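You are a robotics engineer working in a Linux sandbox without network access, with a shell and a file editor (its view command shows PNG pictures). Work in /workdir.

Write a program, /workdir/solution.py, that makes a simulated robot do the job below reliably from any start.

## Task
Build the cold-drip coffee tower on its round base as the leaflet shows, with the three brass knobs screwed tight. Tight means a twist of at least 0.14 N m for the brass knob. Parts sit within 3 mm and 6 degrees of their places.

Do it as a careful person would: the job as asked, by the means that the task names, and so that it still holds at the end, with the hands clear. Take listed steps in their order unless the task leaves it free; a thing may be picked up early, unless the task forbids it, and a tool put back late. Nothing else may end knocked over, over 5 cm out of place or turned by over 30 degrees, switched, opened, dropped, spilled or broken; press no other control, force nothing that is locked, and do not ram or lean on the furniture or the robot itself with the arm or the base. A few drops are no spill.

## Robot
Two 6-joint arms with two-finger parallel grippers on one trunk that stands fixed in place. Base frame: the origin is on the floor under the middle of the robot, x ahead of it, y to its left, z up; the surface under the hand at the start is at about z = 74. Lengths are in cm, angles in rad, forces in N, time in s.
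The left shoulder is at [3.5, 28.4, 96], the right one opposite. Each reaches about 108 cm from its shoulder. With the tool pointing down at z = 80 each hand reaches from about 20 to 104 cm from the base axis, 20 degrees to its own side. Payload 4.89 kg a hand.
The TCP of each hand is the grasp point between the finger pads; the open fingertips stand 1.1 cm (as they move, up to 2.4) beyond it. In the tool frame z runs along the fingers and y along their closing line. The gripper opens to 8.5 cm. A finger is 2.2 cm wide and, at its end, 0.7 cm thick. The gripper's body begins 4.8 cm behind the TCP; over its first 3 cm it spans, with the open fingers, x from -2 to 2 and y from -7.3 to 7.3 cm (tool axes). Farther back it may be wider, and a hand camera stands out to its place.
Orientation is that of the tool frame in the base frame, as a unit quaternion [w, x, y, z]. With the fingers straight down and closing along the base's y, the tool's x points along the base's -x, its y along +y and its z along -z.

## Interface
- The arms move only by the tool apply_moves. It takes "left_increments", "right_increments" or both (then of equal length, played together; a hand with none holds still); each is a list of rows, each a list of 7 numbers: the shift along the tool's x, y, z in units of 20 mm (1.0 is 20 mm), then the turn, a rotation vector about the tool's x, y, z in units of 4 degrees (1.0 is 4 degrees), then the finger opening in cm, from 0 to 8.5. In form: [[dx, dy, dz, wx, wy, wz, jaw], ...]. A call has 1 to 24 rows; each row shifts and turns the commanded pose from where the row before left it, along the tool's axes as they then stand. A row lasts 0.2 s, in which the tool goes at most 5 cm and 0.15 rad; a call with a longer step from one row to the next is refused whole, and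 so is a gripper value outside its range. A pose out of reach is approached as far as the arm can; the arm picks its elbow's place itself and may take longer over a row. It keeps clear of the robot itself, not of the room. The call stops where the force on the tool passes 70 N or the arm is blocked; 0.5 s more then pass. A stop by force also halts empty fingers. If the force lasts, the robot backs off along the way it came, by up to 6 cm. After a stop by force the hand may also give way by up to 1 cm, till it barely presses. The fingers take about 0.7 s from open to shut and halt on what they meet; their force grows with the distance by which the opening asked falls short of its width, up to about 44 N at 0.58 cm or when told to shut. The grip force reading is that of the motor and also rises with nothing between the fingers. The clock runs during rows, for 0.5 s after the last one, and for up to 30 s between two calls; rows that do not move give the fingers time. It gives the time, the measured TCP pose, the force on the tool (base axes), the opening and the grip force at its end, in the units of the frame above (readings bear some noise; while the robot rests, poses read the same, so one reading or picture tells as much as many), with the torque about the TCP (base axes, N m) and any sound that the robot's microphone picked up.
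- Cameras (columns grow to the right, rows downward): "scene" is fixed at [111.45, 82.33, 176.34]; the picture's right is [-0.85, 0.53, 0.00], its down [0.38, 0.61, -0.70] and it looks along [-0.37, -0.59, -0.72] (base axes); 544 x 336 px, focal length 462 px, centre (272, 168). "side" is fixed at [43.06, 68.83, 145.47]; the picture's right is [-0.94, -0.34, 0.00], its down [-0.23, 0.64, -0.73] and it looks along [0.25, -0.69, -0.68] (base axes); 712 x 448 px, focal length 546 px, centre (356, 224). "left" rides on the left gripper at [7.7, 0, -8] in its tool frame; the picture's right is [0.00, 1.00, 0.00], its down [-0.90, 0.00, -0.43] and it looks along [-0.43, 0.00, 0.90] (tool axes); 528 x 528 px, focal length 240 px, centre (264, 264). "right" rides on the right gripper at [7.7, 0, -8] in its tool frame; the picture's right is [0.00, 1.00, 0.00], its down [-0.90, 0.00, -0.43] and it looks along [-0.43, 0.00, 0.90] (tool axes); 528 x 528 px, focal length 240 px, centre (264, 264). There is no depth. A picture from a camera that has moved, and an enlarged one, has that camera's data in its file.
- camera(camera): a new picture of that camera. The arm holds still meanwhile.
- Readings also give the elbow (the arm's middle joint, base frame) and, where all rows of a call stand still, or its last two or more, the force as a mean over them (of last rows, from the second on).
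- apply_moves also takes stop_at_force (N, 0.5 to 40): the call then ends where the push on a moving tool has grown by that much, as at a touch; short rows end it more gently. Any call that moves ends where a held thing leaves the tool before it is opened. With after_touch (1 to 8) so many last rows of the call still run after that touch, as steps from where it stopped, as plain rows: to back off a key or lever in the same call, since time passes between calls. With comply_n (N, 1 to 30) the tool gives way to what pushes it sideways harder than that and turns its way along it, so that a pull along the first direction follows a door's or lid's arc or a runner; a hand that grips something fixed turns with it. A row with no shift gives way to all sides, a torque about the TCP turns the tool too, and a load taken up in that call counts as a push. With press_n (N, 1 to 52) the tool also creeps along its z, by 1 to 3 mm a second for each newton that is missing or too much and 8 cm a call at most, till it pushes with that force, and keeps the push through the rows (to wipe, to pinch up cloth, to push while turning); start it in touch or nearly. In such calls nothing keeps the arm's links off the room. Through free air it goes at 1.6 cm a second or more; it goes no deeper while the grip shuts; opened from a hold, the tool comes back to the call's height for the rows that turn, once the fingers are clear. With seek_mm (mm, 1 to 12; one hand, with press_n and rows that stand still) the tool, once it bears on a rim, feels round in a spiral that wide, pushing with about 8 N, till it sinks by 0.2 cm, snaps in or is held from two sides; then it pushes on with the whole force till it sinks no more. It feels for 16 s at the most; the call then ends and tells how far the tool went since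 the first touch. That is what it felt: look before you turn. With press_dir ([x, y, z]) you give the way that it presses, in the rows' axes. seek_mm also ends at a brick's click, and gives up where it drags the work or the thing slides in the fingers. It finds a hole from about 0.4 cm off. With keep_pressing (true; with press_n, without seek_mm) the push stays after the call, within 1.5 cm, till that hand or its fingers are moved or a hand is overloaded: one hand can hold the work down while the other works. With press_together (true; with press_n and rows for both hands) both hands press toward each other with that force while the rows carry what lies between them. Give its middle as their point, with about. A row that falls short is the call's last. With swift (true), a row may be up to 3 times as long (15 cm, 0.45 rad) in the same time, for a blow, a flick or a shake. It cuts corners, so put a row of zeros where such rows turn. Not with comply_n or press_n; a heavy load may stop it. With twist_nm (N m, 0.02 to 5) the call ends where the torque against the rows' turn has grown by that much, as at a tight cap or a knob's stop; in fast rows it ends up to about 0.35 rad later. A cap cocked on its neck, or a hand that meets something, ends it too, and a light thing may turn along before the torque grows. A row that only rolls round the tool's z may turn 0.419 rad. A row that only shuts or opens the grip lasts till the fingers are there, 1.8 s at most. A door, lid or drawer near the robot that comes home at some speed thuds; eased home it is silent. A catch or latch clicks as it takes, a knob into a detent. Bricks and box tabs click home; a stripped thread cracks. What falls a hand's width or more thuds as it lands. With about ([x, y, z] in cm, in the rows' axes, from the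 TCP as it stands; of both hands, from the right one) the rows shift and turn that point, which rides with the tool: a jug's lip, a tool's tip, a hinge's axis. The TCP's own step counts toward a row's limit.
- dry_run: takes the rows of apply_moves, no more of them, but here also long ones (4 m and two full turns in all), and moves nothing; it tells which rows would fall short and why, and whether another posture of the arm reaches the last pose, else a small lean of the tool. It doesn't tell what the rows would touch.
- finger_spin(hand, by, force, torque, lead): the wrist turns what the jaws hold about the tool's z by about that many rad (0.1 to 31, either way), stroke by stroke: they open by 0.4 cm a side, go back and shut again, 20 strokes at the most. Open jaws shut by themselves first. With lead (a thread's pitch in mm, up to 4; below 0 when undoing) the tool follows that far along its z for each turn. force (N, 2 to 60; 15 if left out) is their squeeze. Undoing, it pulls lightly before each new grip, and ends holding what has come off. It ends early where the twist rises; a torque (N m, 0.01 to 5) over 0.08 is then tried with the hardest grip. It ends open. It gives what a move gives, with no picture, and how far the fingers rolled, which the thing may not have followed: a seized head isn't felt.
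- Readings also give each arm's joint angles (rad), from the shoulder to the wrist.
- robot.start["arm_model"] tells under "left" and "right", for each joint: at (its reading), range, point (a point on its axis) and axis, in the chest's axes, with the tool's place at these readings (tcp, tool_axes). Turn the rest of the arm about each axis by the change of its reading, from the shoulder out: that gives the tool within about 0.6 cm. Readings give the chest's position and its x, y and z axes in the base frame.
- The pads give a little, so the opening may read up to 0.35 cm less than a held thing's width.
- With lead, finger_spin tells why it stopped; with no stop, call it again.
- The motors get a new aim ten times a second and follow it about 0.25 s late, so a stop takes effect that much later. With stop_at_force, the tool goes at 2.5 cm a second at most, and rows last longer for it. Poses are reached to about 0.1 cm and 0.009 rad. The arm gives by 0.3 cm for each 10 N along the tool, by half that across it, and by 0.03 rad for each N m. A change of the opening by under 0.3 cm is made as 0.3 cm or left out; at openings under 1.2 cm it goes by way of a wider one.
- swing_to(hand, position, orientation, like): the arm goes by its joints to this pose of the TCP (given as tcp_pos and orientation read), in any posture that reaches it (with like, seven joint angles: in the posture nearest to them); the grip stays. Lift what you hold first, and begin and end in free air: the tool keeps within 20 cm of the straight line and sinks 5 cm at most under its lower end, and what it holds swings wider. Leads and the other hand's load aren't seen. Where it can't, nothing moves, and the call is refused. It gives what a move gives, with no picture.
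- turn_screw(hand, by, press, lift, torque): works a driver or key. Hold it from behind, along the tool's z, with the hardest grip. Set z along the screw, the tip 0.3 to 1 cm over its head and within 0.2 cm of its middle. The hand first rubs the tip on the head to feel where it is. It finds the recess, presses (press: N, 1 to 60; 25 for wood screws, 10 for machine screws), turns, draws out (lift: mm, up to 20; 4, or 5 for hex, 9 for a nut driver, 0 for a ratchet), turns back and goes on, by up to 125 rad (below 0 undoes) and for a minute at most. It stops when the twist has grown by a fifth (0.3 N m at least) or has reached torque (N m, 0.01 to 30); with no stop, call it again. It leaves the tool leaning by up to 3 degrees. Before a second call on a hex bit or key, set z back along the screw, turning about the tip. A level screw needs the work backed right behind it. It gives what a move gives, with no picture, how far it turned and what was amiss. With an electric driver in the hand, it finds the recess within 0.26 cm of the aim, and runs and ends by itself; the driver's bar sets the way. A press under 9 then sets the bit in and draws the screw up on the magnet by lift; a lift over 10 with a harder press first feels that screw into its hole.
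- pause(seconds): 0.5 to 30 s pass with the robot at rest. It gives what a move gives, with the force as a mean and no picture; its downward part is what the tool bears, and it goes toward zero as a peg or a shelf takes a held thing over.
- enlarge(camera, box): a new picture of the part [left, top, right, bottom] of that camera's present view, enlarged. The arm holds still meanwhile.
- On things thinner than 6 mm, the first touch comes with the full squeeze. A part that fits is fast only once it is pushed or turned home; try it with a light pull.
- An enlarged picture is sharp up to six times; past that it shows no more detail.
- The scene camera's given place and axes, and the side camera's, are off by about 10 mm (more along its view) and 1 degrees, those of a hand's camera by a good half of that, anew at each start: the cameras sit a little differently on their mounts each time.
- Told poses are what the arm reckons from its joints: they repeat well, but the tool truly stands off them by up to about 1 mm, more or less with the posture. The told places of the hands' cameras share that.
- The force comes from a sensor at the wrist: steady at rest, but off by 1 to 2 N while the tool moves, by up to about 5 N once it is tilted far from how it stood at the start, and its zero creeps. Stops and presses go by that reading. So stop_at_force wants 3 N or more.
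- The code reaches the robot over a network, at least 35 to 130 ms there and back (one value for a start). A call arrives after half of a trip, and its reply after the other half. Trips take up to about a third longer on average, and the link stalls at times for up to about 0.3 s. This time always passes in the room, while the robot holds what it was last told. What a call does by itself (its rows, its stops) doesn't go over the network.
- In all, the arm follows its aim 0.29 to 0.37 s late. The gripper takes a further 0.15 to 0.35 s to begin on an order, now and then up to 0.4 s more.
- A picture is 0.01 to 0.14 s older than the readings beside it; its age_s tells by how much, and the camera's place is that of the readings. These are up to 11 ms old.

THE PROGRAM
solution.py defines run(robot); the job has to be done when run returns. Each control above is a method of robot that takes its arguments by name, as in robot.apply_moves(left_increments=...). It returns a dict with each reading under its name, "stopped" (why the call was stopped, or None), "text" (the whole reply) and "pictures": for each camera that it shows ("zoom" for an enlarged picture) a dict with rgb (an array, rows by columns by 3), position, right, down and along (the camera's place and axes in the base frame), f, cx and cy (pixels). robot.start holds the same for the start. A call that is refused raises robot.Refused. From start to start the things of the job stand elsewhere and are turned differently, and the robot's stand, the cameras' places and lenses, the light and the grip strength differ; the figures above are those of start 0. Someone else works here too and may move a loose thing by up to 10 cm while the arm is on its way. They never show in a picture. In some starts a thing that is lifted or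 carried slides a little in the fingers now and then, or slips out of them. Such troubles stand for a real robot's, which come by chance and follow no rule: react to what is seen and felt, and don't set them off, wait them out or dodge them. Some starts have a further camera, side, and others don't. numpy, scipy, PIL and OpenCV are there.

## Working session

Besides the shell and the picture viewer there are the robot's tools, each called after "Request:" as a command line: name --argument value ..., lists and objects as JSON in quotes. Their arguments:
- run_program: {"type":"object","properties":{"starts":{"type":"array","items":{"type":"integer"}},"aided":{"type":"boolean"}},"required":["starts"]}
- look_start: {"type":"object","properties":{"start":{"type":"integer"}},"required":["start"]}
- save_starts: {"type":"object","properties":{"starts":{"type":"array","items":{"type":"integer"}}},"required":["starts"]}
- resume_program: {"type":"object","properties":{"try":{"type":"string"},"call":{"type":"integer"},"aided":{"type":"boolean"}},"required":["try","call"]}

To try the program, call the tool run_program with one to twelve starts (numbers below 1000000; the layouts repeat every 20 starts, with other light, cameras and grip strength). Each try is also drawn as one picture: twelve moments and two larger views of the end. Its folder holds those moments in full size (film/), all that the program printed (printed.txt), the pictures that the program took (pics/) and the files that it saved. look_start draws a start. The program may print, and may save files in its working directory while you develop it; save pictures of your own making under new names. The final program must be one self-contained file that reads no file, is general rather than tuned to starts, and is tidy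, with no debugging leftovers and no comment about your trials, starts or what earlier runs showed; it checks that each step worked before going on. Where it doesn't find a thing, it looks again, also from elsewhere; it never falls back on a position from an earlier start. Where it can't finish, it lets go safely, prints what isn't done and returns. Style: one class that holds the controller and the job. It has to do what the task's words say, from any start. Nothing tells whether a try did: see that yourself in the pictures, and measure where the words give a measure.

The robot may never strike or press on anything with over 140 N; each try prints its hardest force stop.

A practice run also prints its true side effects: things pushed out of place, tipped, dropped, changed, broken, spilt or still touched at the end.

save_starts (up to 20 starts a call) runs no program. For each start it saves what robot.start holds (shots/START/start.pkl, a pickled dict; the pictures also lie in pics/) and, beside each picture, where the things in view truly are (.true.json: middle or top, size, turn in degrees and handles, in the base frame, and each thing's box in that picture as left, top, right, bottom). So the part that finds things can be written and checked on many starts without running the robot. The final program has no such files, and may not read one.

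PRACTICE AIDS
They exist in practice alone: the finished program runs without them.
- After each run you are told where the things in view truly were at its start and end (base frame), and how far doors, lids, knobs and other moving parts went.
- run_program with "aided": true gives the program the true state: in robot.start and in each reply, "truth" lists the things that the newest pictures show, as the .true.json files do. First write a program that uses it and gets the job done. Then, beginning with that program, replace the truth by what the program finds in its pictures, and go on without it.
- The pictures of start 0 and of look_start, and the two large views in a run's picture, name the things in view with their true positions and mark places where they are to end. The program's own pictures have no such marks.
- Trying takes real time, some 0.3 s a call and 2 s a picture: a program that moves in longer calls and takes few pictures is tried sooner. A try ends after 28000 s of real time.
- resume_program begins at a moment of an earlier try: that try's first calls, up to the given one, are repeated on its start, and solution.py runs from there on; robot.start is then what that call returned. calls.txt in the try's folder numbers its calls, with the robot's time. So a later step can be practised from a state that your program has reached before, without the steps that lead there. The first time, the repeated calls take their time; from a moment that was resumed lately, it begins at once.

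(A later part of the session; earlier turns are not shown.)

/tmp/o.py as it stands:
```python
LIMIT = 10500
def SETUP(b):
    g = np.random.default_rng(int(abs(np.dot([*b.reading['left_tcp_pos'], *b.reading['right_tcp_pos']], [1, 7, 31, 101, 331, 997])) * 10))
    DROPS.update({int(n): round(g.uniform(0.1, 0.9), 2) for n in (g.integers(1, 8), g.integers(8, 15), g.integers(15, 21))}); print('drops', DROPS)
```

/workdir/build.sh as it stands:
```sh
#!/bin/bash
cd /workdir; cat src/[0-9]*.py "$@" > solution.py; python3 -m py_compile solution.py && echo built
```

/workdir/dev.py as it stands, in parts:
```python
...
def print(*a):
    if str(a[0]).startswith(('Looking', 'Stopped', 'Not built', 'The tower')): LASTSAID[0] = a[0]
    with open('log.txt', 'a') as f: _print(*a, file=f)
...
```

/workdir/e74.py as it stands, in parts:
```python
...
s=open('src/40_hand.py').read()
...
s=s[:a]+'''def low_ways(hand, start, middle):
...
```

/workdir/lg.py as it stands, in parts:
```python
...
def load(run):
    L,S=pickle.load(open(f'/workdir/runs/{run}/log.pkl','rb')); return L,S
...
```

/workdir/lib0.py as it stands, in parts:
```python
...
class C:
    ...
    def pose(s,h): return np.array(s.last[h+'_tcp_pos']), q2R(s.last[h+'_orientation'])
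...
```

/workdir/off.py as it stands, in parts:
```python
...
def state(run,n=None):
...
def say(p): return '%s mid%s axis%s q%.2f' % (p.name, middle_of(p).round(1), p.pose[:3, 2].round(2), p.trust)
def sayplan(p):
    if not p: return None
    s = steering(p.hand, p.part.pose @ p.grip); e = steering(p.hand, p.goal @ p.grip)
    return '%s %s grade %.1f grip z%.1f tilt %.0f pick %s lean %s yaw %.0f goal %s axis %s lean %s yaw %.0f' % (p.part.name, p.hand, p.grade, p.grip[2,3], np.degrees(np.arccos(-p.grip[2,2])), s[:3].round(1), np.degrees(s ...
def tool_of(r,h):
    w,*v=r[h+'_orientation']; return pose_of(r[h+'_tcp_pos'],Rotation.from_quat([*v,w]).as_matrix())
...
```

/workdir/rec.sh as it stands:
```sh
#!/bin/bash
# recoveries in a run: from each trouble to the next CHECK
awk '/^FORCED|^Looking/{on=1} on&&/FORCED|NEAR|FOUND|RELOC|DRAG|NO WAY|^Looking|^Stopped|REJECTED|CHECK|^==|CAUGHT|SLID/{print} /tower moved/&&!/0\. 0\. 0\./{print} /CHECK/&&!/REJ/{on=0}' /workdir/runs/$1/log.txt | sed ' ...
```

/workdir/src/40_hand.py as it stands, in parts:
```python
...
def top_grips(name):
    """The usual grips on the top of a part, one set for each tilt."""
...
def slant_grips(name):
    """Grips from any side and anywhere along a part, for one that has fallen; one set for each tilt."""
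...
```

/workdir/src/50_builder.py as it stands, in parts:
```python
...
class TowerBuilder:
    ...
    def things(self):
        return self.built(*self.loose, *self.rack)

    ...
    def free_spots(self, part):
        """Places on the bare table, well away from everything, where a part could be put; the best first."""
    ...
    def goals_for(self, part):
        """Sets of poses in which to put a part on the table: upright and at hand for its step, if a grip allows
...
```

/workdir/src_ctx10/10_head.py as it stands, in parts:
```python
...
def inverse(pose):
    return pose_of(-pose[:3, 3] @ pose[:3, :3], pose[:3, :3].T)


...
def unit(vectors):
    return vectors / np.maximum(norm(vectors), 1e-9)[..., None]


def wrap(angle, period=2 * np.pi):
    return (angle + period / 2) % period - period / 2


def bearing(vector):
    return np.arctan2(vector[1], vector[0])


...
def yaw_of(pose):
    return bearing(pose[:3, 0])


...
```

```bash
cd /workdir && grep -c "CAUGHT funnel" runs/0{26,27,28,29,30,31,32,33}_*/log.txt | grep -v ":0"; grep -c "CAUGHT top shelf" runs/0{26,27,28,29,30,31,32,33}_*/log.txt | grep -v ":0"; cat > t127.py <<'EOF'
from off import *
import sys,glob,os
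for d in sorted(glob.glob('runs/03[0-3]_*')):
    run=os.path.basename(d)
    try: L,S=load(run)
    except Exception as e: continue
    lid=flask=None; out=[]
    for e in L:
        if e[0]=='fit' and e[2]=='flask lid' and len(e[1])==2 and e[5] is not None: lid=inverse(e[1][0]['tool'])@e[4][0]; h=e[1][0]['hand']; side=e[1][1]['pose']
        if e[0]=='fit' and e[2]=='flask': flask=e[4][0]
        if e[0]=='call' and lid is not None and e[3].get('stop_at_force')==5.0:
            r=e[4]; T=tool_of(r,h); p=T@lid; d=(p-flask)[:3,3]; hh=d[2]-9.2
            if hh<1.2:
                d[2]=0; u=unit((flask-side)[:3,3]*(1,1,0))
                out.append('%s(%.1f %.1f|%.1f %.1f h%.2f)'%('X' if r['stopped'] and hh>0.25 else '', *(d@T[:3,:2]*10), d@u*10, d@np.cross(Z,u)*10, hh))
    if out: print(run[:3],run[-3:],h[0],'%.0f'%np.degrees(wrap(bearing(u)-yaw_of(T))),' '.join(out[:9]))
EOF
python3 t127.py
```

```text
runs/029_start419/log.txt:17
runs/026_start401/log.txt:3
runs/027_start409/log.txt:17
030 427 r 92 (0.1 0.2|-0.2 -0.1 h0.21) (0.5 0.2|-0.2 -0.5 h0.01)
030 428 r 90 (-0.1 0.1|-0.1 0.1 h0.08)
030 429 r -81 X(-0.2 0.9|0.8 -0.3 h0.81) (0.4 0.1|0.2 0.3 h0.16) (0.6 0.2|0.2 0.6 h0.11)
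030 430 r 76 X(-0.6 -0.4|0.2 0.6 h0.66) X(-0.4 0.3|-0.4 0.3 h0.63) X(-1.1 0.4|-0.6 0.9 h0.76) X(0.1 0.5|-0.5 -0.2 h0.67) (0.4 0.1|0.0 -0.4 h0.23) (0.5 0.1|0.0 -0.5 h0.13)
030 433 r 74 X(-0.1 -0.5|0.4 0.2 h0.78) X(-0.4 -0.4|0.3 0.5 h0.77) X(0.1 0.7|-0.7 -0.3 h0.67) (0.2 0.2|-0.2 -0.2 h0.22) (0.1 0.5|-0.5 -0.3 h0.15)
030 434 r 91 (0.4 -0.0|0.0 -0.4 h0.10)
030 435 r -79 (1.0 -0.3|-0.1 1.0 h0.08)
030 436 r 79 (0.0 -0.5|0.5 0.1 h0.27) (-0.4 -0.6|0.5 0.5 h0.03)
030 439 r 78 (0.2 -0.2|0.2 -0.2 h0.19) (0.1 -0.0|0.0 -0.1 h-0.06)
030 441 r 79 X(0.0 0.4|-0.4 -0.1 h0.76) X(-0.9 0.1|-0.3 0.9 h0.73) X(-0.9 1.0|-1.2 0.7 h0.88) X(-0.2 0.7|-0.7 0.1 h0.73) (0.4 -0.6|0.7 -0.3 h0.16) (0.1 -0.6|0.6 -0.0 h0.04)
032 437 r 87 (-0.1 -0.1|0.1 0.1 h0.14)
032 438 r 77 (-0.2 -0.0|-0.0 0.2 h0.20) (0.2 -0.1|0.1 -0.1 h-0.10)
032 440 r 87 (-0.2 -0.3|0.3 0.2 h0.14)
032 442 r 77 (-0.1 -0.3|0.3 0.1 h0.07)
032 443 r 90 (0.6 -0.1|0.1 -0.6 h0.15) (0.6 -0.1|0.1 -0.6 h-0.07)
032 444 r -101 (0.5 -0.0|-0.1 0.5 h0.23) (0.5 -0.0|-0.1 0.5 h0.00)
032 445 r 81 X(-0.2 0.0|-0.1 0.2 h0.42) X(0.8 -0.5|0.7 -0.7 h0.56) X(-0.3 0.5|-0.6 0.2 h0.79) X(0.4 0.0|0.1 -0.5 h0.76) (0.9 -0.2|0.4 -0.9 h0.31) X(0.8 -0.4|0.5 -0.8 h0.26)
032 446 r 81 X(-0.5 0.1|-0.2 0.5 h0.72) X(0.1 -0.1|0.1 -0.1 h0.58) X(-0.2 0.9|-0.9 0.1 h0.86) X(0.3 0.6|-0.5 -0.4 h0.76) X(1.5 0.6|-0.4 -1.6 h0.67) (-0.0 -0.5|0.5 0.1 h0.15)
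032 447 r 92 (0.4 -0.5|0.5 -0.4 h0.27) (0.5 -0.5|0.5 -0.5 h-0.05)
032 448 r 91 (-0.3 0.7|-0.7 0.3 h0.12)
032 449 r -83 (0.1 -0.0|-0.0 0.1 h0.17) (0.0 0.2|0.2 0.0 h0.08)
032 450 r 76 X(-0.5 -0.4|0.2 0.6 h0.69) (-0.2 1.0|-1.0 -0.1 h0.18) (-0.0 0.7|-0.7 -0.2 h0.09)
033 427 r 92 (-0.3 0.3|-0.3 0.4 h0.35) (-0.5 0.1|-0.1 0.6 h-0.01)
033 430 r -75 X(-1.0 -0.6|-0.8 -0.8 h0.79) X(0.9 0.1|0.3 0.8 h0.49) X(0.8 1.1|1.3 0.5 h0.85) X(0.6 -0.7|-0.5 0.8 h0.83) X(-0.1 -1.0|-1.0 0.2 h0.85) X(-0.3 -0.7|-0.8 -0.1 h0.86) X(0.8 0.3|0.5 0.7 h0.58) X(-0.4 1.1|0.9 -0.7 h0.83) (0.4 0.3|0.4 0.4 h0.35)
033 434 r 90 X(-0.2 0.9|-0.9 0.2 h0.68) (-0.1 -0.1|0.1 0.1 h0.17) (-0.1 -0.1|0.1 0.1 h0.01)
033 435 r -79 X(0.2 -0.8|-0.7 0.4 h0.78) X(-0.4 0.6|0.5 -0.6 h0.74) X(-0.4 0.1|0.0 -0.4 h0.79) X(0.1 0.5|0.5 0.0 h0.76) (0.6 0.3|0.4 0.5 h0.26) (0.6 0.5|0.6 0.5 h0.12)
033 436 r 78 (-1.0 -0.1|-0.1 1.0 h0.32) (-0.9 -0.2|-0.0 0.9 h-0.01)
033 445 r 81 X(-0.6 -0.5|0.4 0.6 h0.64) X(0.5 -0.1|0.2 -0.5 h0.52) X(-1.0 0.9|-1.1 0.8 h0.85) X(0.9 0.7|-0.6 -1.0 h0.89) X(1.1 0.2|-0.0 -1.1 h0.88) X(0.6 0.0|0.1 -0.6 h0.89) X(-0.1 -1.0|1.0 0.2 h0.71) X(-1.1 -0.4|0.2 1.2 h0.89) X(0.0 -0.6|0.6 0.1 h0.85)
033 450 r 76 X(-0.7 -0.0|-0.1 0.7 h0.69) (0.3 -0.3|0.3 -0.2 h0.16) (0.2 -0.2|0.2 -0.1 h0.06)grep: runs/028_*/log.txt: No such file or directory
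grep: runs/028_*/log.txt: No such file or directory
```

```bash
cd /workdir; cat res.py; ./rec.sh 033_start441 70 | cut -c1-220
```

```text
#!/usr/bin/env python3
# res.py "extra code" RUN CALL LAST [RUN CALL LAST ...]
import sys,pickle,zlib,base64,subprocess
a=sys.argv[2:]; out=''
for run,n,last in zip(a[::3],a[1::3],a[2::3]):
    L,S=pickle.load(open(f'runs/{run}/log.pkl','rb')); n=int(n); r=pickle.loads(S[n])['reading']
    blob=base64.b64encode(zlib.compress(S[n])).decode()
    out+='MANY[%r] = (%d, %r, %s)\n'%(tuple(map(float,(*r['left_tcp_pos'],*r['right_tcp_pos']))),n,blob,last) if len(a)>3 else 'STATE = (%d, %r); LAST = %s\n'%(n,blob,last)
open('/tmp/o.py','w').write(out+sys.argv[1]+'\n')
subprocess.run(['./build.sh','dev.py','/tmp/o.py'])
FORCED DROP funnel row 4 of 15 [45 -11 93]
Looking again: the funnel slipped out of the fingers.
 NEAR [45 -11.4 74 ] [259, 263, 267] funnel mid[44.9 -11.4 74.9] axis[0 0 1] q0.73 
 FOUND ['funnel mid[44.9 -11.4 74.9] axis[0 0 1] q0.73']
== funnel #269 t391 left grade 16.4 pick [44.9 -11.4 76.9] lean [0 -0] yaw -41 goal [66.4 -2 83.7] axis [0 0 1] lean [0 0] yaw -14
 CHECK funnel q0.71 mm[-0.02 0.55 0.32] lean 0.0 
FORCED DROP basket row 11 of 27 [41 -18 117]
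Looking again: the basket slipped out of the fingers.
 NEAR [48.5 53.4 74 ] [492, 496, 500] basket mid[49.9 53.2 77.4] axis[0.77 -0.19 0.61] q0.21 
 NEAR [88.2 -69.6 74 ] [508, 512] basket mid[83.1 -66.9 77.7] axis[-0.05 0.12 -0.99] q0.14 
 NEAR [93.5 7.6 74 ] [518, 522, 526] basket mid[96.1 2.8 77.8] axis[-0.87 0.18 -0.47] q0.32 
 NEAR [66.4 -2 90.3] [531, 535, 539] basket mid[65.9 -1.6 93.7] axis[0.02 -0.15 -0.99] q0.29 
 NEAR [66.4 -1.9 76.3] [544, 548, 552] basket mid[65.4 -1.9 78.9] axis[-0.21 -0.98 -0.02] q0.24 
 NEAR [75.4 -30.1 76.5] [559, 563, 567] basket mid[83.1 -29.5 83.5] axis[-0.93 0.22 -0.3 ] q0.16 
 NEAR [96.1 2.8 74 ] [573, 577, 581] basket mid[96.5 4.4 78 ] axis[-0.79 0.15 -0.59] q0.30 
 FOUND []
 NEAR [90 -65.4 74 ] [607, 611] basket mid[88 -67.1 80.4] axis[0.14 0.98 0.14] q0.19 
 NEAR [80.2 -65.9 74 ] [616, 620, 624] basket mid[84.1 -68.2 76.5] axis[-0.29 -0.96 0 ] q0.23 
 NEAR [93.2 7.9 74 ] [630, 634, 638] basket mid[96.3 6.8 76.5] axis[0.21 0.98 0 ] q0.28 
 NEAR [66.4 -2 90.3] [643, 647, 651] basket mid[65.6 -2 93.9] axis[0.12 0.06 -0.99] q0.33 
 NEAR [66.4 -1.9 76.3] [656, 660, 664] basket mid[62.8 -1.4 80.6] axis[0.69 -0.21 -0.69] q0.18 
 NEAR [75.4 -30.1 76.5] [671, 675, 679] basket mid[83.7 -29.6 79.5] axis[-0.9 -0.03 -0.44] q0.20 
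 NEAR [65.6 -2 90.3] [685, 689, 693] basket mid[65.5 -1.8 93.9] axis[0.31 0.11 -0.94] q0.39 
 FOUND ['basket mid[65.5 -1.8 93.9] axis[0.31 0.11 -0.94] q0.39']
 RELOCATE at 693 basket mid[65.5 -1.8 93.9] axis[0.31 0.11 -0.94] q0.39
 DRAG right 13.8 [0 -29 20] [-9.43 -3.33 0 ]
 NEAR [56.1 -5.1 89.9] [706, 710, 714] basket mid[56.9 -6.4 95.6] axis[0.16 0.12 -0.98] q0.18 
Looking again: the basket did not stay where it was put.
tower moved [-0.46 0.38 0.09]
Looking again: the middle shelf is not where it stood.
 NEAR [49 53.4 74 ] [757, 761, 765] brew cylinder mid[44.2 53.1 78 ] axis[0.13 0.88 0.45] q0.12 
 NEAR [60.5 -37.6 74 ] [773, 777, 781] brew cylinder mid[60.6 -40.6 78.8] axis[-0.44 0.01 0.9 ] q0.13 
 NEAR [92.5 -58.4 74 ] [785, 789] brew cylinder mid[93.6 -58.7 78.6] axis[0.69 0.15 -0.71] q0.11 
 NEAR [66 -1.8 90.3] [795, 799, 803] brew cylinder mid[74.4 -2.5 94.8] axis[-0.81 0.08 -0.58] q0.18 
 NEAR [66 -1.5 76.4] [808, 812, 816] brew cylinder mid[60.2 -4.3 82.1] axis[0.89 0.33 0.33] q0.11 
 NEAR [75.4 -30.1 76.5] [823, 827, 831] brew cylinder mid[84.8 -28.9 81.8] axis[0.94 -0.08 0.33] q0.14 
 NEAR [48.5 53.4 74 ] [837, 841, 845] basket mid[48.2 53.9 77.4] axis[0.79 -0.19 0.58] q0.21 
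 NEAR [84.8 -68.9 74 ] [853, 857, 861] basket mid[82.7 -67 77.6] axis[0.19 -0.26 0.95] q0.13 
 NEAR [93.5 7.6 74 ] [867, 871, 875] basket mid[96.1 2.8 77.8] axis[-0.86 0.17 -0.47] q0.33 
 NEAR [66 -1.8 90.3] [880, 884, 888] basket mid[60.4 2.6 96.1] axis[0 0 -1] q0.19 
 NEAR [66 -1.5 76.4] [893, 897, 901] basket mid[66.7 -2 79 ] axis[0.89 0.45 0 ] q0.26 
 NEAR [75.4 -30.1 76.5] [908, 912, 916] basket mid[82 -29.3 83.4] axis[-0.93 0.21 -0.3 ] q0.15 
 NEAR [96.1 2.8 74 ] [922, 926, 930] basket mid[96.5 4.4 78 ] axis[-0.81 0.14 -0.57] q0.34 
 FOUND []
 NEAR [90.2 -61.1 74 ] [956, 960] brew cylinder mid[93.2 -58.9 78.8] axis[-0.22 0.31 0.92] q0.09 
 NEAR [61.5 -38.4 74 ] [964, 968, 972] brew cylinder mid[61.8 -39.3 78.8] axis[-0.07 0.44 0.89] q0.12 
 NEAR [94 -55.1 74 ] [976, 980] brew cylinder mid[93.7 -59.2 78.4] axis[0.67 0.41 -0.62] q0.13 
 NEAR [66 -1.8 90.3] [986, 990, 994] brew cylinder mid[72.7 -6.6 97.6] axis[0.74 -0.14 0.65] q0.19 
 NEAR [66 -1.5 76.4] [999, 1003, 1007] brew cylinder mid[60.2 -4.2 82.2] axis[0.88 0.34 0.32] q0.10 
 NEAR [75.4 -30.1 76.5] [1014, 1018, 1022] brew cylinder mid[84.7 -28.9 82.2] axis[0.94 -0.04 0.35] q0.13 
 NEAR [90 -65.4 74 ] [1027, 1031] basket mid[85.1 -68.9 76.5] axis[-0.45 -0.89 0 ] q0.30 
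 NEAR [84.2 -68.1 74 ] [1035, 1039, 1043] basket mid[82.1 -67 77.8] axis[0.12 -0.17 -0.98] q0.13 
 NEAR [81 -65.9 74 ] [1048, 1052, 1056] basket mid[81.9 -67.2 77.8] axis[0.2 0.01 -0.98] q0.14 
 NEAR [66 -1.8 90.3] [1062, 1066, 1070] basket mid[74 -7.5 98.8] axis[-0.46 -0.73 0.51] q0.22 
 NEAR [66 -1.5 76.4] [1075, 1079, 1083] basket mid[66.7 -1.9 79.1] axis[0.89 0.45 0.01] q0.29 
 NEAR [75.4 -30.1 76.5] [1090, 1094, 1098] basket mid[83.7 -29.6 79.4] axis[-0.89 -0.03 -0.45] q0.21 
 NEAR [85.1 -68.9 74 ] [1103, 1107, 1111] basket mid[82.6 -67 77.6] axis[0.19 -0.25 0.95] q0.11 
 FOUND []
 NEAR [48 54.1 74 ] [1138, 1142, 1146] brew cylinder mid[44.6 52.2 80.8] axis[0.22 0.9 0.38] q0.16 
 NEAR [59.5 -41.4 74 ] [1154, 1158, 1162] brew cylinder mid[61.7 -38.7 78.8] axis[-0.09 0.51 0.85] q0.11 
 NEAR [88 -19.9 74 ] [1166, 1170, 1174] brew cylinder mid[88.2 -18.1 77.9] axis[-0.88 0.18 -0.43] q0.18 
 NEAR [66 -1.8 90.3] [1180, 1184, 1188] brew cylinder mid[74.5 -2.5 94.8] axis[-0.81 0.07 -0.58] q0.18 
 NEAR [66 -1.5 76.4] [1193, 1197, 1201] brew cylinder mid[60.2 -4.3 82.1] axis[0.89 0.33 0.32] q0.11 
 NEAR [75.4 -30.1 76.5] [1208, 1212, 1216] brew cylinder mid[84.8 -28.9 82 ] axis[0.94 -0.08 0.34] q0.14 
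 NEAR [80.5 -65.4 74 ] [1221, 1225, 1229] basket mid[81.7 -66.5 78 ] axis[0.23 -0.28 -0.93] q0.14 
 NEAR [85 -69.1 74 ] [1233, 1237, 1241] basket mid[83.7 -73.8 78.1] axis[-0.08 -0.44 -0.9 ] q0.15 
 NEAR [89 -19.6 74 ] [1245, 1249, 1253] basket mid[93 -18.6 77.7] axis[-0.88 0.14 -0.45] q0.31 
 NEAR [66 -1.8 90.3] [1259, 1263, 1267] basket mid[66.8 3.8 93.3] axis[0.02 -0.01 -1 ] q0.22 
 NEAR [66 -1.5 76.4] [1272, 1276, 1280] basket mid[66.7 -1.9 79.1] axis[0.89 0.45 0.02] q0.31 
 NEAR [75.4 -30.1 76.5] [1287, 1291, 1295] basket mid[83.7 -29.7 79.4] axis[-0.89 -0.01 -0.45] q0.21 
```

```bash
cd /workdir && ./rec.sh 033_start429 60 | cut -c1-200 | tail -32; grep -n "FORCED DROP flask lid" -A 28 runs/033_start429/log.txt | cut -c1-200
```

```text
 FOUND ['flask lid mid[70.9 24.3 74.9] axis[0 0 -1] q0.66']
 RELOCATE at 1102 flask lid mid[70.9 24.3 74.9] axis[0 0 -1] q0.66
== flask lid #1104 t1928 left grade 5.0 pick [71.5 25.3 76 ] lean [0 60] yaw 60 goal [60.2 -13.3 76.6] axis [0.8 -0.5 0.3] lean [0 -46] yaw -30
Looking again: there is no clear way for the left hand.
 NEAR [70.9 24.3 74 ] [1133, 1137, 1141] flask lid mid[70.9 24.4 74.9] axis[0 0 -1] q0.67 
 RELOCATE at 1152 flask lid mid[70.9 24.4 74.9] axis[0 0 -1] q0.67
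== flask lid #1154 t2021 left grade 5.0 pick [71.4 25.4 76 ] lean [0 60] yaw 60 goal [60.2 -13.3 76.6] axis [0.8 -0.5 0.3] lean [0 -46] yaw -30
Looking again: there is no clear way for the left hand.
 NEAR [70.9 24.4 74 ] [1183, 1187, 1191] flask lid mid[70.8 24.4 74.9] axis[0 0 -1] q0.70 
 RELOCATE at 1202 flask lid mid[70.8 24.4 74.9] axis[0 0 -1] q0.70
== flask lid #1204 t2118 left grade 5.0 pick [71.4 25.3 76 ] lean [0 60] yaw 60 goal [60.2 -13.3 76.6] axis [0.8 -0.5 0.3] lean [0 -46] yaw -30
Looking again: there is no clear way for the left hand.
 NEAR [70.8 24.4 74 ] [1233, 1237, 1241] flask lid mid[70.7 24.4 74.9] axis[0 0 -1] q0.67 
 RELOCATE at 1252 flask lid mid[70.7 24.4 74.9] axis[0 0 -1] q0.67
== flask lid #1254 t2215 left grade 5.0 pick [71.3 25.4 76 ] lean [0 60] yaw 60 goal [60.2 -13.3 76.6] axis [0.8 -0.5 0.3] lean [0 -46] yaw -30
Looking again: there is no clear way for the left hand.
 NEAR [70.7 24.5 74 ] [1283, 1287, 1291] flask lid mid[70.6 24.5 74.9] axis[0 0 -1] q0.68 
 RELOCATE at 1302 flask lid mid[70.6 24.5 74.9] axis[0 0 -1] q0.68
== flask lid #1304 t2311 left grade 5.0 pick [71.2 25.5 76 ] lean [0 60] yaw 60 goal [60.2 -13.3 76.6] axis [0.8 -0.5 0.3] lean [0 -46] yaw -30
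Looking again: there is no clear way for the left hand.
 NEAR [70.6 24.5 74 ] [1332, 1336, 1340] flask lid mid[70.5 24.5 74.9] axis[0 0 -1] q0.69 
 RELOCATE at 1351 flask lid mid[70.5 24.5 74.9] axis[0 0 -1] q0.69
== flask lid #1353 t2403 left grade 5.0 pick [71.1 25.4 76 ] lean [0 60] yaw 55 goal [60.2 -13.3 76.6] axis [0.8 -0.5 0.3] lean [0 -46] yaw -30
Looking again: there is no clear way for the left hand.
 NEAR [70.4 24.5 74 ] [1382, 1386, 1390] flask lid mid[70.4 24.4 74.9] axis[0 0 -1] q0.69 
 RELOCATE at 1401 flask lid mid[70.4 24.4 74.9] axis[0 0 -1] q0.69
== flask lid #1403 t2502 left grade 4.9 pick [70.9 25.4 76 ] lean [0 60] yaw 60 goal [60.2 -13.3 76.6] axis [0.8 -0.5 0.3] lean [0 -46] yaw -30
Looking again: there is no clear way for the left hand.
 NEAR [70.4 24.5 74 ] [1432, 1436, 1440] flask lid mid[70.3 24.5 74.9] axis[0 0 -1] q0.68 
 RELOCATE at 1451 flask lid mid[70.3 24.5 74.9] axis[0 0 -1] q0.68
== flask lid #1453 t2594 left grade 4.9 pick [70.9 25.5 76 ] lean [0 60] yaw 60 goal [60.2 -13.3 76.6] axis [0.8 -0.5 0.3] lean [0 -46] yaw -30
Looking again: there is no clear way for the left hand.
486:FORCED DROP flask lid row 8 of 20 [ 68.  26. 110.]
487-   #1056 apply_ {} z117.93 F[0.1, 0.5, -0.1] gap0.00  heard: thud
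488-Looking again: the flask lid slipped out of the fingers.
489-STOCK at 1056 Looking again: the flask lid slipped out of the fingers.
490-tower moved [0. 0. 0.]
491-      joint top shelf [1065, 1066] q0.82 d[-0.09 -0.75 -1.63] r[-0. -0.  0.] 
492-      joint flask [1065, 1066] q0.61 d[ 0.08 -1.17 -2.33] r[-0.1  0.  -0. ] 0.81
493-   inspect flask q0.53 mm[-0.03  0.38  0.02] lean 0.0 
494-      joint flask [1067, 1068] q0.61 d[0.04 0.1  0.02] r[-0.  0.  0.] 
495-      joint valve stem [1067, 1068] q0.64 d[ 0.1  -0.61 -1.91] r[ 0.4  0.  -0. ] 0.61
496-   inspect valve stem q0.46 mm[-0.22  0.19 -0.42] lean 1.1 
497-  SEARCH [1073, 1076, 1079, 1082, 1085, 1088] ['flask lid']
498-  NEAR [70.8 24.2 74. ] [1094, 1098, 1102] flask lid mid[70.9 24.3 74.9] axis[ 0. -0. -1.] q0.66 cpu 14
499-  FOUND ['flask lid mid[70.9 24.3 74.9] axis[ 0. -0. -1.] q0.66']
500-  RELOCATE at 1102 flask lid mid[70.9 24.3 74.9] axis[ 0. -0. -1.] q0.66
501-== flask lid #1104 t1928 cpu312 left grade 5.0 pick [71.5 25.3 76. ] lean [-0. 60.] yaw 60 goal [ 60.2 -13.3  76.6] axis [ 0.8 -0.5  0.3] lean [ -0. -46.] yaw -30
502-      fit flask lid [1108] q0.96 d[-0.38  0.66 -0.  ] r[ 0. -0.  0.]
503-      fit flask lid [1111] q0.93 d[ 0.3  -0.48 -0.  ] r[ 0. -0.  0.]
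504-      gap 5.60 F[-0.2, -2.5, 3.3]
505-Looking again: there is no clear way for the left hand.
506-STOCK at 1114 Looking again: there is no clear way for the left hand.
507-   #1123 apply_ {'stop_at_force': 4.0} z76.06 F[0.1, -0.6, 2.4] gap5.60 stopped in row 17  
508-      release over seat -32.25
509-  NEAR [70.9 24.3 74. ] [1133, 1137, 1141] flask lid mid[70.9 24.4 74.9] axis[ 0. -0. -1.] q0.67 cpu 14
510-tower moved [0. 0. 0.]
511-      joint top shelf [1149, 1150] q0.80 d[ 0.03  0.39 -0.12] r[-0.  -0.   0.1] 
512-      joint flask [1149, 1150] q0.60 d[-0.    0.19 -0.08] r[-0.1  0.  -0. ] 0.80
513-   inspect flask q0.50 mm[-0.03  0.36  0.02] lean 0.0 
514-      joint flask [1151, 1152] q0.60 d[-0.01  0.11  0.04] r[-0.  0. -0.] 
```

```bash
cd /workdir && cat src/40_hand.py
```

```text
# ---------------------------------------------------------------- the arms

DOWN = np.diag([-1.0, 1.0, -1.0])   # the tool's axes with the fingers down and the camera toward the robot
SIDE = {"left": 1, "right": -1}
ARM_FOOT = {hand: np.array([6.0, 42.0 * SIDE[hand], 96.0]) for hand in HANDS}
UPPER_ARM, FOREARM, WRIST_OFFSET, WRIST_LINK, HAND_LENGTH = 42.5, 39.2, 13.3, 10.0, 24.2
WIDE_OPEN = 8.5


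def tip_length(gap):
    """How far the fingertips stand beyond the TCP at an opening."""
    return np.sqrt(5.75 ** 2 - (gap / 2 - 0.55) ** 2) - 3.3


def tool_axes(yaw, tilt):
    """The tool turned about the vertical, with its fingers tilted forward about their closing line."""
    return turn(Z * yaw) @ turn(-Y * tilt) @ DOWN


def heading(hand, place):
    return bearing(place - ARM_FOOT[hand])


def steering(hand, pose):
    """A tool pose as place, lean and yaw, with the yaw counted so that the wrist never passes its stop."""
    axes, ahead = pose[:3, :3] @ DOWN, heading(hand, pose[:3, 3])
    yaw = ahead + wrap(2 * np.arctan2(*Rotation.from_matrix(axes).as_quat()[2:]) - ahead)
    return np.array([*pose[:3, 3], *turn_vector(turn(-Z * yaw) @ axes)[:2], yaw])


def between(hand, start, end, step, eased=False):
    """The poses on the straight way from start to end, at most a step apart."""
    first, change = steering(hand, start), steering(hand, end) - steering(hand, start)
    steps = max(norm(change[:3]) / step, (norm(change[3:5]) + abs(change[5])) / 0.14, 1e-3)
    shares = np.linspace(0, 1, int(np.ceil(steps * (1.5 if eased else 1.0))) + 1)
    if eased:
        shares = shares ** 2 * (3 - 2 * shares)
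    return [pose_of(v[:3], turn(Z * v[5]) @ turn([v[3], v[4], 0]) @ DOWN) for v in first + shares[:, None] * change]


def detours(hand, ends):
    """Stops for a way between two poses: ever higher over them, then ever more aside and leaning as well."""
    lowest, chance = min(end[2, 3] for end in ends), np.random.default_rng(0)
    for stray, level in product(np.linspace(0, 1, 12), lowest + np.arange(0, 45, 3)):
        stops = []
        for end in ends:
            outward, (pull, aside, lean) = radial(heading(hand, end[:3, 3])), stray * chance.random(3)
            across = np.cross(outward, Z)
            shift = max(level - end[2, 3], 0) * Z - 12 * pull * outward + 24 * (aside - stray / 2) * across
            stops += [pose_of(end[:3, 3] + shift, turn(0.5 * lean * across) @ end[:3, :3])] if shift.any() else []
        yield stops


def low_ways(hand, start, middle):
    """Stops for a level way from a pose to the hand's own side of a tower with this middle, ever higher and wider."""
    spoke = (start[:3, 3] - middle) * (1, SIDE[hand], 0)
    first = wrap(bearing(spoke) - np.pi / 2) + np.pi / 2
    for rise, last, distance in product((0, 3, 6, 10), (min(first, 1.6), min(first, 2.1)), (18, 22, 26)):
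        bend = middle + max(distance, (distance + norm(spoke)) / 2) * radial(SIDE[hand] * (first + last) / 2)
        side = middle + distance * radial(SIDE[hand] * last)
        places = [start[:3, 3]] * (rise > 0) + [bend] * int(first - last > 0.9) + [side]
        yield [pose_of([*place[:2], start[2, 3] + rise], start[:3, :3]) for place in places]


def rows_through(poses, jaw):
    steps = [inverse(before) @ after for before, after in zip(poses, poses[1:])]
    return [[*(step[:3, 3] / 2).tolist(), *(np.degrees(turn_vector(step)) / 4).tolist(), jaw] for step in steps]


def arm_joints(hand, poses):
    """The joints from the wrist to the elbow for each tool pose, and the reach that the arm has to spare."""
    offset = SIDE[hand] * WRIST_OFFSET
    wrist = poses[:, :3, 3] - HAND_LENGTH * poses[:, :3, 2] - ARM_FOOT[hand]
    across = radial(bearing(wrist.T) + np.arcsin(np.clip(offset / norm(wrist[:, :2]), -1, 1)) + np.pi / 2)
    link = wrist - WRIST_LINK * unit(np.cross(poses[:, :3, 2], across))
    end = link + offset * across
    span = norm(end)[:, None]
    along = (UPPER_ARM ** 2 - FOREARM ** 2 + span ** 2) / (2 * span)
    elbow = along * unit(end) + np.sqrt(np.maximum(UPPER_ARM ** 2 - along ** 2, 0)) * np.cross(unit(end), across)
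    return ARM_FOOT[hand] + np.stack([wrist, link, end, elbow], 1), UPPER_ARM + FOREARM - span[:, 0]


def spare_reach(hand, poses):
    return arm_joints(hand, np.reshape(poses, (-1, 4, 4)))[1]


def hand_balls(gap):
    """Balls (x, y, z, radius) that fill the gripper and its camera, in the tool's frame."""
    tip, knuckle = tip_length(gap), 4.3 + gap / WIDE_OPEN
    half = [(x, gap / 2 + 0.65, tip - z, 0.65) for x in (-0.45, 0.45) for z in (0.65, 1.6, 2.6, 3.6)]
    half += [(x, gap / 2 + 0.35, tip - 0.3, 0.3) for x in (-0.8, 0.8)]
    half += [(0, gap / 2 + 1.4, tip - 5.0, 1.6), (0, knuckle, -6.3, 2.0), (0, knuckle, -8.5, 2.0), (0, 1.5, -6.9, 2.1)]
    middle = [(8.15, 0, -9.4, 2.5), (4.8, 0, -11, 2.0), (-4.1, 0, -9.7, 2.2)]
    middle += [(0, 0, -z, 4.2) for z in (11, 15, 19.5, 24, 27)]
    return np.vstack([half, np.multiply(half, (1, -1, 1, 1)), middle])


def arm_balls(hand, poses, gap, load=()):
    """The middles (poses x balls x 3) and radii of balls that fill an arm; load holds points in the tool's frame."""
    poses = np.reshape(poses, (-1, 4, 4))
    balls = np.vstack([hand_balls(gap), *([*point, 0.2] for point in load)])
    middles = [balls[:, :3] @ poses[:, :3, :3].transpose(0, 2, 1) + poses[:, None, :3, 3]]
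    joints = arm_joints(hand, poses)[0]
    for index, shares in enumerate(((0.5, 1.0, 1.3), (0.4, 0.8, 1.15), np.linspace(0.1, 1, 8))):
        middles.append(joints[:, index, None] + np.array(shares)[:, None] * np.diff(joints, axis=1)[:, index, None])
    middles = np.hstack(middles)
    return middles, np.append(balls[:, 3], np.full(middles.shape[1] - len(balls), 4.8))


def clearance(middles, radii, things, other_arm):
    """For each pose of an arm, the least gap between its balls and things, the table or the other arm."""
    gaps = np.where(radii > 1, middles[..., 2] - TABLE, np.inf)
    for thing in things:
        near = norm(middles - thing.pose[:3, 3]) < thing.form.radius + thing.form.height + 10
        gaps[near] = np.minimum(gaps[near], -depth_in(thing.form, carry(inverse(thing.pose), middles[near])))
    large = other_arm[1] > 1
    apart = cdist(middles.reshape(-1, 3), other_arm[0][0, large]) - other_arm[1][large] - 3.0
    return (np.minimum(gaps, apart.min(1).reshape(gaps.shape)) - radii).min(1)


# ---------------------------------------------------------------- the leaflet

def hold(width, floor, depth, side=0.0):
    """A grip from above: how wide the part is there, how low on it a fingertip may reach, how far the tips
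    reach past the middle of the grip, and how far that middle lies from the part's axis."""
    return Record(width=width, floor=floor, depth=depth, side=side)


SHELF_HOLD = hold(5.87, 0.2, 0.6, side=5.01)    # one finger in the middle hole and one on the rim
HOLDS = {
    "coaster": hold(5.8, 0.42, 0.35), "carafe": hold(5.7, 4.6, 1.3), "funnel": hold(5.6, 0.95, 0.4),
    "long post": hold(2.0, 10.7, 1.5), "middle shelf": SHELF_HOLD, "brew cylinder": hold(4.55, 5.8, 1.3),
    "basket": hold(5.0, 4.8, 1.3), "shower disk": hold(5.0, 0.87, 0.36), "short post": hold(2.0, 8.0, 1.3),
    "top shelf": SHELF_HOLD, "knob": hold(2.06, 0.3, 0.5), "flask": hold(5.75, 7.3, 1.3),
    "valve stem": hold(1.2, 10.9, 1.1), "flask lid": hold(5.7, 0.92, 0.45),
}


def step_of(name, support, seat, catches, socket=None, home=0.25, guide=None, play=0.45):
    """A part goes with its foot at the height seat over its support's. On its way down it can catch at the
    heights catches over that seat, first on its guide if it has one. It is in when it is below the height home
    and no further aside than play."""
    return Record(name=name, support=support, seat=seat, catches=catches, socket=socket, home=home, guide=guide,
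                  play=play)


STEPS = [Record(number=number, **vars(step)) for number, step in enumerate([
    step_of("base", None, 0.0, []),
    step_of("coaster", "base", 2.0, [0.4]),
    step_of("carafe", "base", 3.2, [0.1], home=0.6, play=0.27),
    step_of("funnel", "carafe", 6.5, [0.8]),
    *(step_of("long post", "base", 1.3, [1.1], angle) for angle in socket_angles(3)),
    step_of("middle shelf", "long post", 13.6, [1.1]),
    step_of("brew cylinder", "middle shelf", -2.17, [3.55]),
    step_of("basket", "brew cylinder", 3.0, [5.5]),
    step_of("shower disk", "basket", 5.97, [0.75]),
    *(step_of("short post", "middle shelf", 0.3, [1.1], angle + np.pi / 3) for angle in socket_angles(3)),
    step_of("top shelf", "short post", 10.6, [2.5, 1.0]),
    *(step_of("knob", "top shelf", 1.4, [1.05], angle, home=0.85) for angle in socket_angles(3)),
    step_of("flask", "top shelf", -0.75, [2.15]),
    step_of("valve stem", "flask", 0.4, [9.6, 3.5]),
    step_of("flask lid", "flask", 9.2, [4.4, 0.8], guide="valve stem"),
])]


def last_step_for(name):
    return [step for step in STEPS if step.name == name][-1]


def carry_height(step):
    """How far over its seat a part is brought in from the side."""
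    return step.catches[0] + 2.0


def in_rack(name):
    return any(name == kind for kind, _ in RACK)


def named(things, *names):
    return [thing for thing in things if thing.name in names]


def symmetry(form):
    """How many ways round a part fits its place; 0 for any way."""
    return form.sockets or 4 * bool(form.squares)


def ways_round(form, pose):
    return [pose @ upright(0 * Z, angle) for angle in socket_angles(symmetry(form) or 18)]


def seat_on(tower, step):
    """The pose in which a step's part is to end; tower holds the parts that are in place, by step number."""
    supports = [tower[number].pose for number in sorted(tower) if tower[number].name == step.support]
    if len(supports) > 1:
        return through(SOCKET_RADIUS * radial(socket_angles(3)), [carry(pose, step.seat * Z) for pose in supports])
    if step.socket is None:
        return supports[0] @ pose_of(step.seat * Z)
    return supports[0] @ upright(step.seat * Z + SOCKET_RADIUS * radial(step.socket), step.socket)


def built_up(tower, step):
    """A tower as it will stand when a step's turn comes."""
    tower = dict(tower)
    for earlier in STEPS[1:step.number]:
        tower.setdefault(earlier.number, part_at(earlier.name, seat_on(tower, earlier)))
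    return tower


# ---------------------------------------------------------------- grips

TILTS = np.radians([0, 8, 16, -16, 24, 32, -32, 40])


def grip_pose(name, middle, tilt, depth):
    """The tool's pose in a part's frame when the fingertips reach a depth past a point of it."""
    return pose_of(middle, tool_axes(0, tilt)) @ pose_of((depth - tip_length(HOLDS[name].width)) * Z)


def grip_set(name, grips, costs, slack):
    """Grips repeated all round a part, what each costs, and the opening with which the fingers come to it."""
    spins = np.array([upright(0 * Z, spin) for spin in socket_angles(4 if SHAPES[name].squares else 18)])
    return Record(grips=(spins[:, None] @ np.array(grips)).reshape(-1, 4, 4), costs=np.tile(costs, len(spins)),
                  opening=min(HOLDS[name].width + slack, WIDE_OPEN))


@cache
def top_grips(name):
    """The usual grips on the top of a part, one set for each tilt."""
    grip, sets = HOLDS[name], []
    for tilt in TILTS:
        z = grip.floor + grip.depth * np.cos(tilt) + 1.1 * np.sin(abs(tilt))
        grips = [grip_pose(name, side * Y + z * Z, tilt, grip.depth) for side in sorted({grip.side, -grip.side})]
        sets.append(grip_set(name, grips, [10 * abs(tilt)] * len(grips), 1.6 if grip.side else 2.2))
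    return sets


@cache
def slant_grips(name):
    """Grips from any side and anywhere along a part, for one that has fallen; one set for each tilt."""
    form, width, sets = SHAPES[name], HOLDS[name].width, []
    bands = [piece[1:] for piece in (*form.rounds, *form.squares) if abs(2 * piece[0] - width) < 0.2]
    tip, balls = tip_length(width), hand_balls(width)
    for (low, high), tilt in product(bands, np.radians(np.arange(-150, 151, 7.5))):
        beyond, grips, costs = 0.7 if high - low < 3 else -1.0, [], []
        for z, depth in product(np.linspace(low - beyond, high + beyond, 7), np.arange(-0.5, 1.4, 0.2)):
            grip = grip_pose(name, z * Z, tilt, depth)
            band, body = (carry(inverse(grip), p) for p in (np.arange(low, high, 0.1)[:, None] * Z, form.body))
            covered = np.clip(np.minimum(1.1 - np.abs(band[:, 0]), tip - band[:, 2]), 0, 0.5).sum() / 5
            in_palm = (np.abs(body[:, 0]) < 2.4) & (body[:, 2] < tip - 5.2)
            in_part = depth_in(form, carry(grip, balls[:, :3])) + balls[:, 3] >= 0.25
            if covered > 0.2 and not in_palm.any() and not in_part.any():
                grips.append(grip)
                costs.append(7 + 1.5 / min(covered, 1.5) + 0.1 * abs(z - (low + 3 * high) / 4))
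        sets += [grip_set(name, grips, costs, 1.2)] if grips else []
    return sets


def hover_height(part, tools):
    """How far over tool poses that grip a part the fingertips are clear of it."""
    tips = tools[..., 2, 3] + tip_length(HOLDS[part.name].width) * tools[..., 2, 2] - 1.1 * np.abs(tools[..., 2, 0])
    return body_of(part)[:, 2].max() + 2.0 - tips


def drawn_back(poses, distance):
    """Tool poses moved as straight up as the fingers can slide along what is between them."""
    poses = np.array(poses)
    poses[..., :3, 3] += np.expand_dims(distance, -1) * unit(Z - poses[..., :3, 1] * poses[..., 2:3, 1])
    return poses


def grades(hand, poses, rise, gaps, things, other_arm, margin):
    """How good tool poses are, reached from rise above them; minus infinity where they will not do.

    gaps holds the fingers' openings, shut and open. The first of things is the base: far from it, where walls
    and the leaflet may stand, the hand may hardly lean outward.
    """
    lean, roll = np.arccos(np.clip(-poses[:, 2, 2], -1, 1)), np.abs(poses[:, 2, 1])
    ahead = bearing((poses[:, :3, 3] - ARM_FOOT[hand]).T)
    yaw = np.arctan2(-poses[:, 1, 0] - poses[:, 0, 1], poses[:, 1, 1] - poses[:, 0, 0])
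    twist = np.abs(wrap(yaw - ahead) + 0.3 * ahead)
    balls, handle = hand_balls(gaps[0]), -27 * poses[:, :3, 2]
    heights = poses[:, 2, :3] @ balls[:, :3].T + poses[:, 2, 3:] - balls[:, 3] - TABLE
    x, y, z = (poses[:, :3, 3] + handle - things[0].pose[:3, 3]).T
    outward = (x > 18) & (handle[:, 0] > 8) & (z < 32) | (np.abs(y) > 45) & (handle[:, 1] * np.sign(y) > 8)
    fine = (lean < 1.15) & (roll < 0.6) & (twist < 2.0) & (heights.min(1) > 0.12) & ~outward
    lowness = np.maximum(2.5 - heights[:, balls[:, 3] > 1.7].min(1), 0)
    grade = 12 - twist - 2 * roll - 4 * np.maximum(lean - 0.7, 0) - lowness
    if fine.any():
        ends = [drawn_back(poses, share * rise)[fine] for share in (0, 0.5, 1)]
        room = np.min([clearance(*arm_balls(hand, end, gaps[1]), things, other_arm) for end in ends], 0)
        reach = np.min([spare_reach(hand, end) for end in ends], 0)
        grade[fine] += 1.5 * np.minimum(room, 1.8) + 0.4 * np.minimum(reach, 4)
        fine[fine] = (room >= margin) & (reach >= 1.0)
    return np.where(fine, grade, -np.inf)
```

```bash
cd /workdir && cat off.py | head -70; cat > t128.py <<'EOF'
from off import *
import time
b=state('033_start429',1102)
print([say(p) for p in b.loose], b.tower[0].pose[:3,3], [r.pose[:3,3] for r in b.rack])
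part=b.loose[0]
print([s.round() for s in b.free_spots(part)])
for goals in b.goals_for(part):
    t=time.time()
    plan = goals and b.plan(part, goals, 3.0, b.things(), top_grips(part.name) + slant_grips(part.name))
    print(len(goals), goals and goals[0][:3,2].round(2), time.time()-t); 
    if plan: print(sayplan(plan))
EOF
python3 t128.py
```

```text
from lg import *
import lg, dv
exec(open('/workdir/src/50_builder.py').read(), vars(dv))
from dv import *
def state(run,n=None):
    L,S=load(run); n=max(S) if n is None else n
    b=TowerBuilder.__new__(TowerBuilder); vars(b).update(pickle.loads(S[n]))
    old=isinstance(b.tower,list)
    if old: b.tower=dict(enumerate(b.tower)); b.failed_grips=[]; b.wary=False
    for p in b.things()+getattr(b,'lost',[])+[p for p in b.held.values() if p]: p.form=SHAPES[p.name]
    if getattr(b,'clutter',None) is not None: b.clutter=b.clutter.astype(np.float32)
    for part in b.loose if old else (): b.clutter[norm((b.whole_table() - middle_of(part))[..., :2]) < spread_of(part) + 1] = bool(part.form.sockets)
    return b,L
def getviews(run,L,ns,b):
    V=views(run,L); out=[]
    for n in ns:
        v=view_of(run,V[n]); v.pose=v.told@b.mount[v.hand]; v.table=b.table_tint[v.hand]; out.append(v)
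    return out
def say(p): return '%s mid%s axis%s q%.2f' % (p.name, middle_of(p).round(1), p.pose[:3, 2].round(2), p.trust)
def sayplan(p):
    if not p: return None
    s = steering(p.hand, p.part.pose @ p.grip); e = steering(p.hand, p.goal @ p.grip)
    return '%s %s grade %.1f grip z%.1f tilt %.0f pick %s lean %s yaw %.0f goal %s axis %s lean %s yaw %.0f' % (p.part.name, p.hand, p.grade, p.grip[2,3], np.degrees(np.arccos(-p.grip[2,2])), s[:3].round(1), np.degrees(s[3:5]).round(), np.degrees(s[5]), p.goal[:3, 3].round(1), p.goal[:3, 2].round(1), np.degrees(e[3:5]).round(), np.degrees(e[5]))
def tool_of(r,h):
    w,*v=r[h+'_orientation']; return pose_of(r[h+'_tcp_pos'],Rotation.from_quat([*v,w]).as_matrix())
def paths_of(L,lo,hi):
    last=None
    for e in L:
        if e[0]=='call' and 'left_orientation' in e[4]:
            if last and lo<=e[1]<=hi and e[2]=='apply_moves':
                h='left' if 'left_increments' in e[3] else 'right'; P=[tool_of(last,h)]
                for r in e[3][h+'_increments']: P.append(P[-1]@pose_of(2*np.array(r[:3]),turn(np.radians(4*np.array(r[3:6])))))
                yield e[1],h,np.array(P),e[4]
            last=e[4]Traceback (most recent call last):
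  File "/workdir/t128.py", line 4, in <module>
    print([say(p) for p in b.loose], b.tower[0].pose[:3,3], [r.pose[:3,3] for r in b.rack])
                           ^^^^^^^
AttributeError: 'tuple' object has no attribute 'loose'
```

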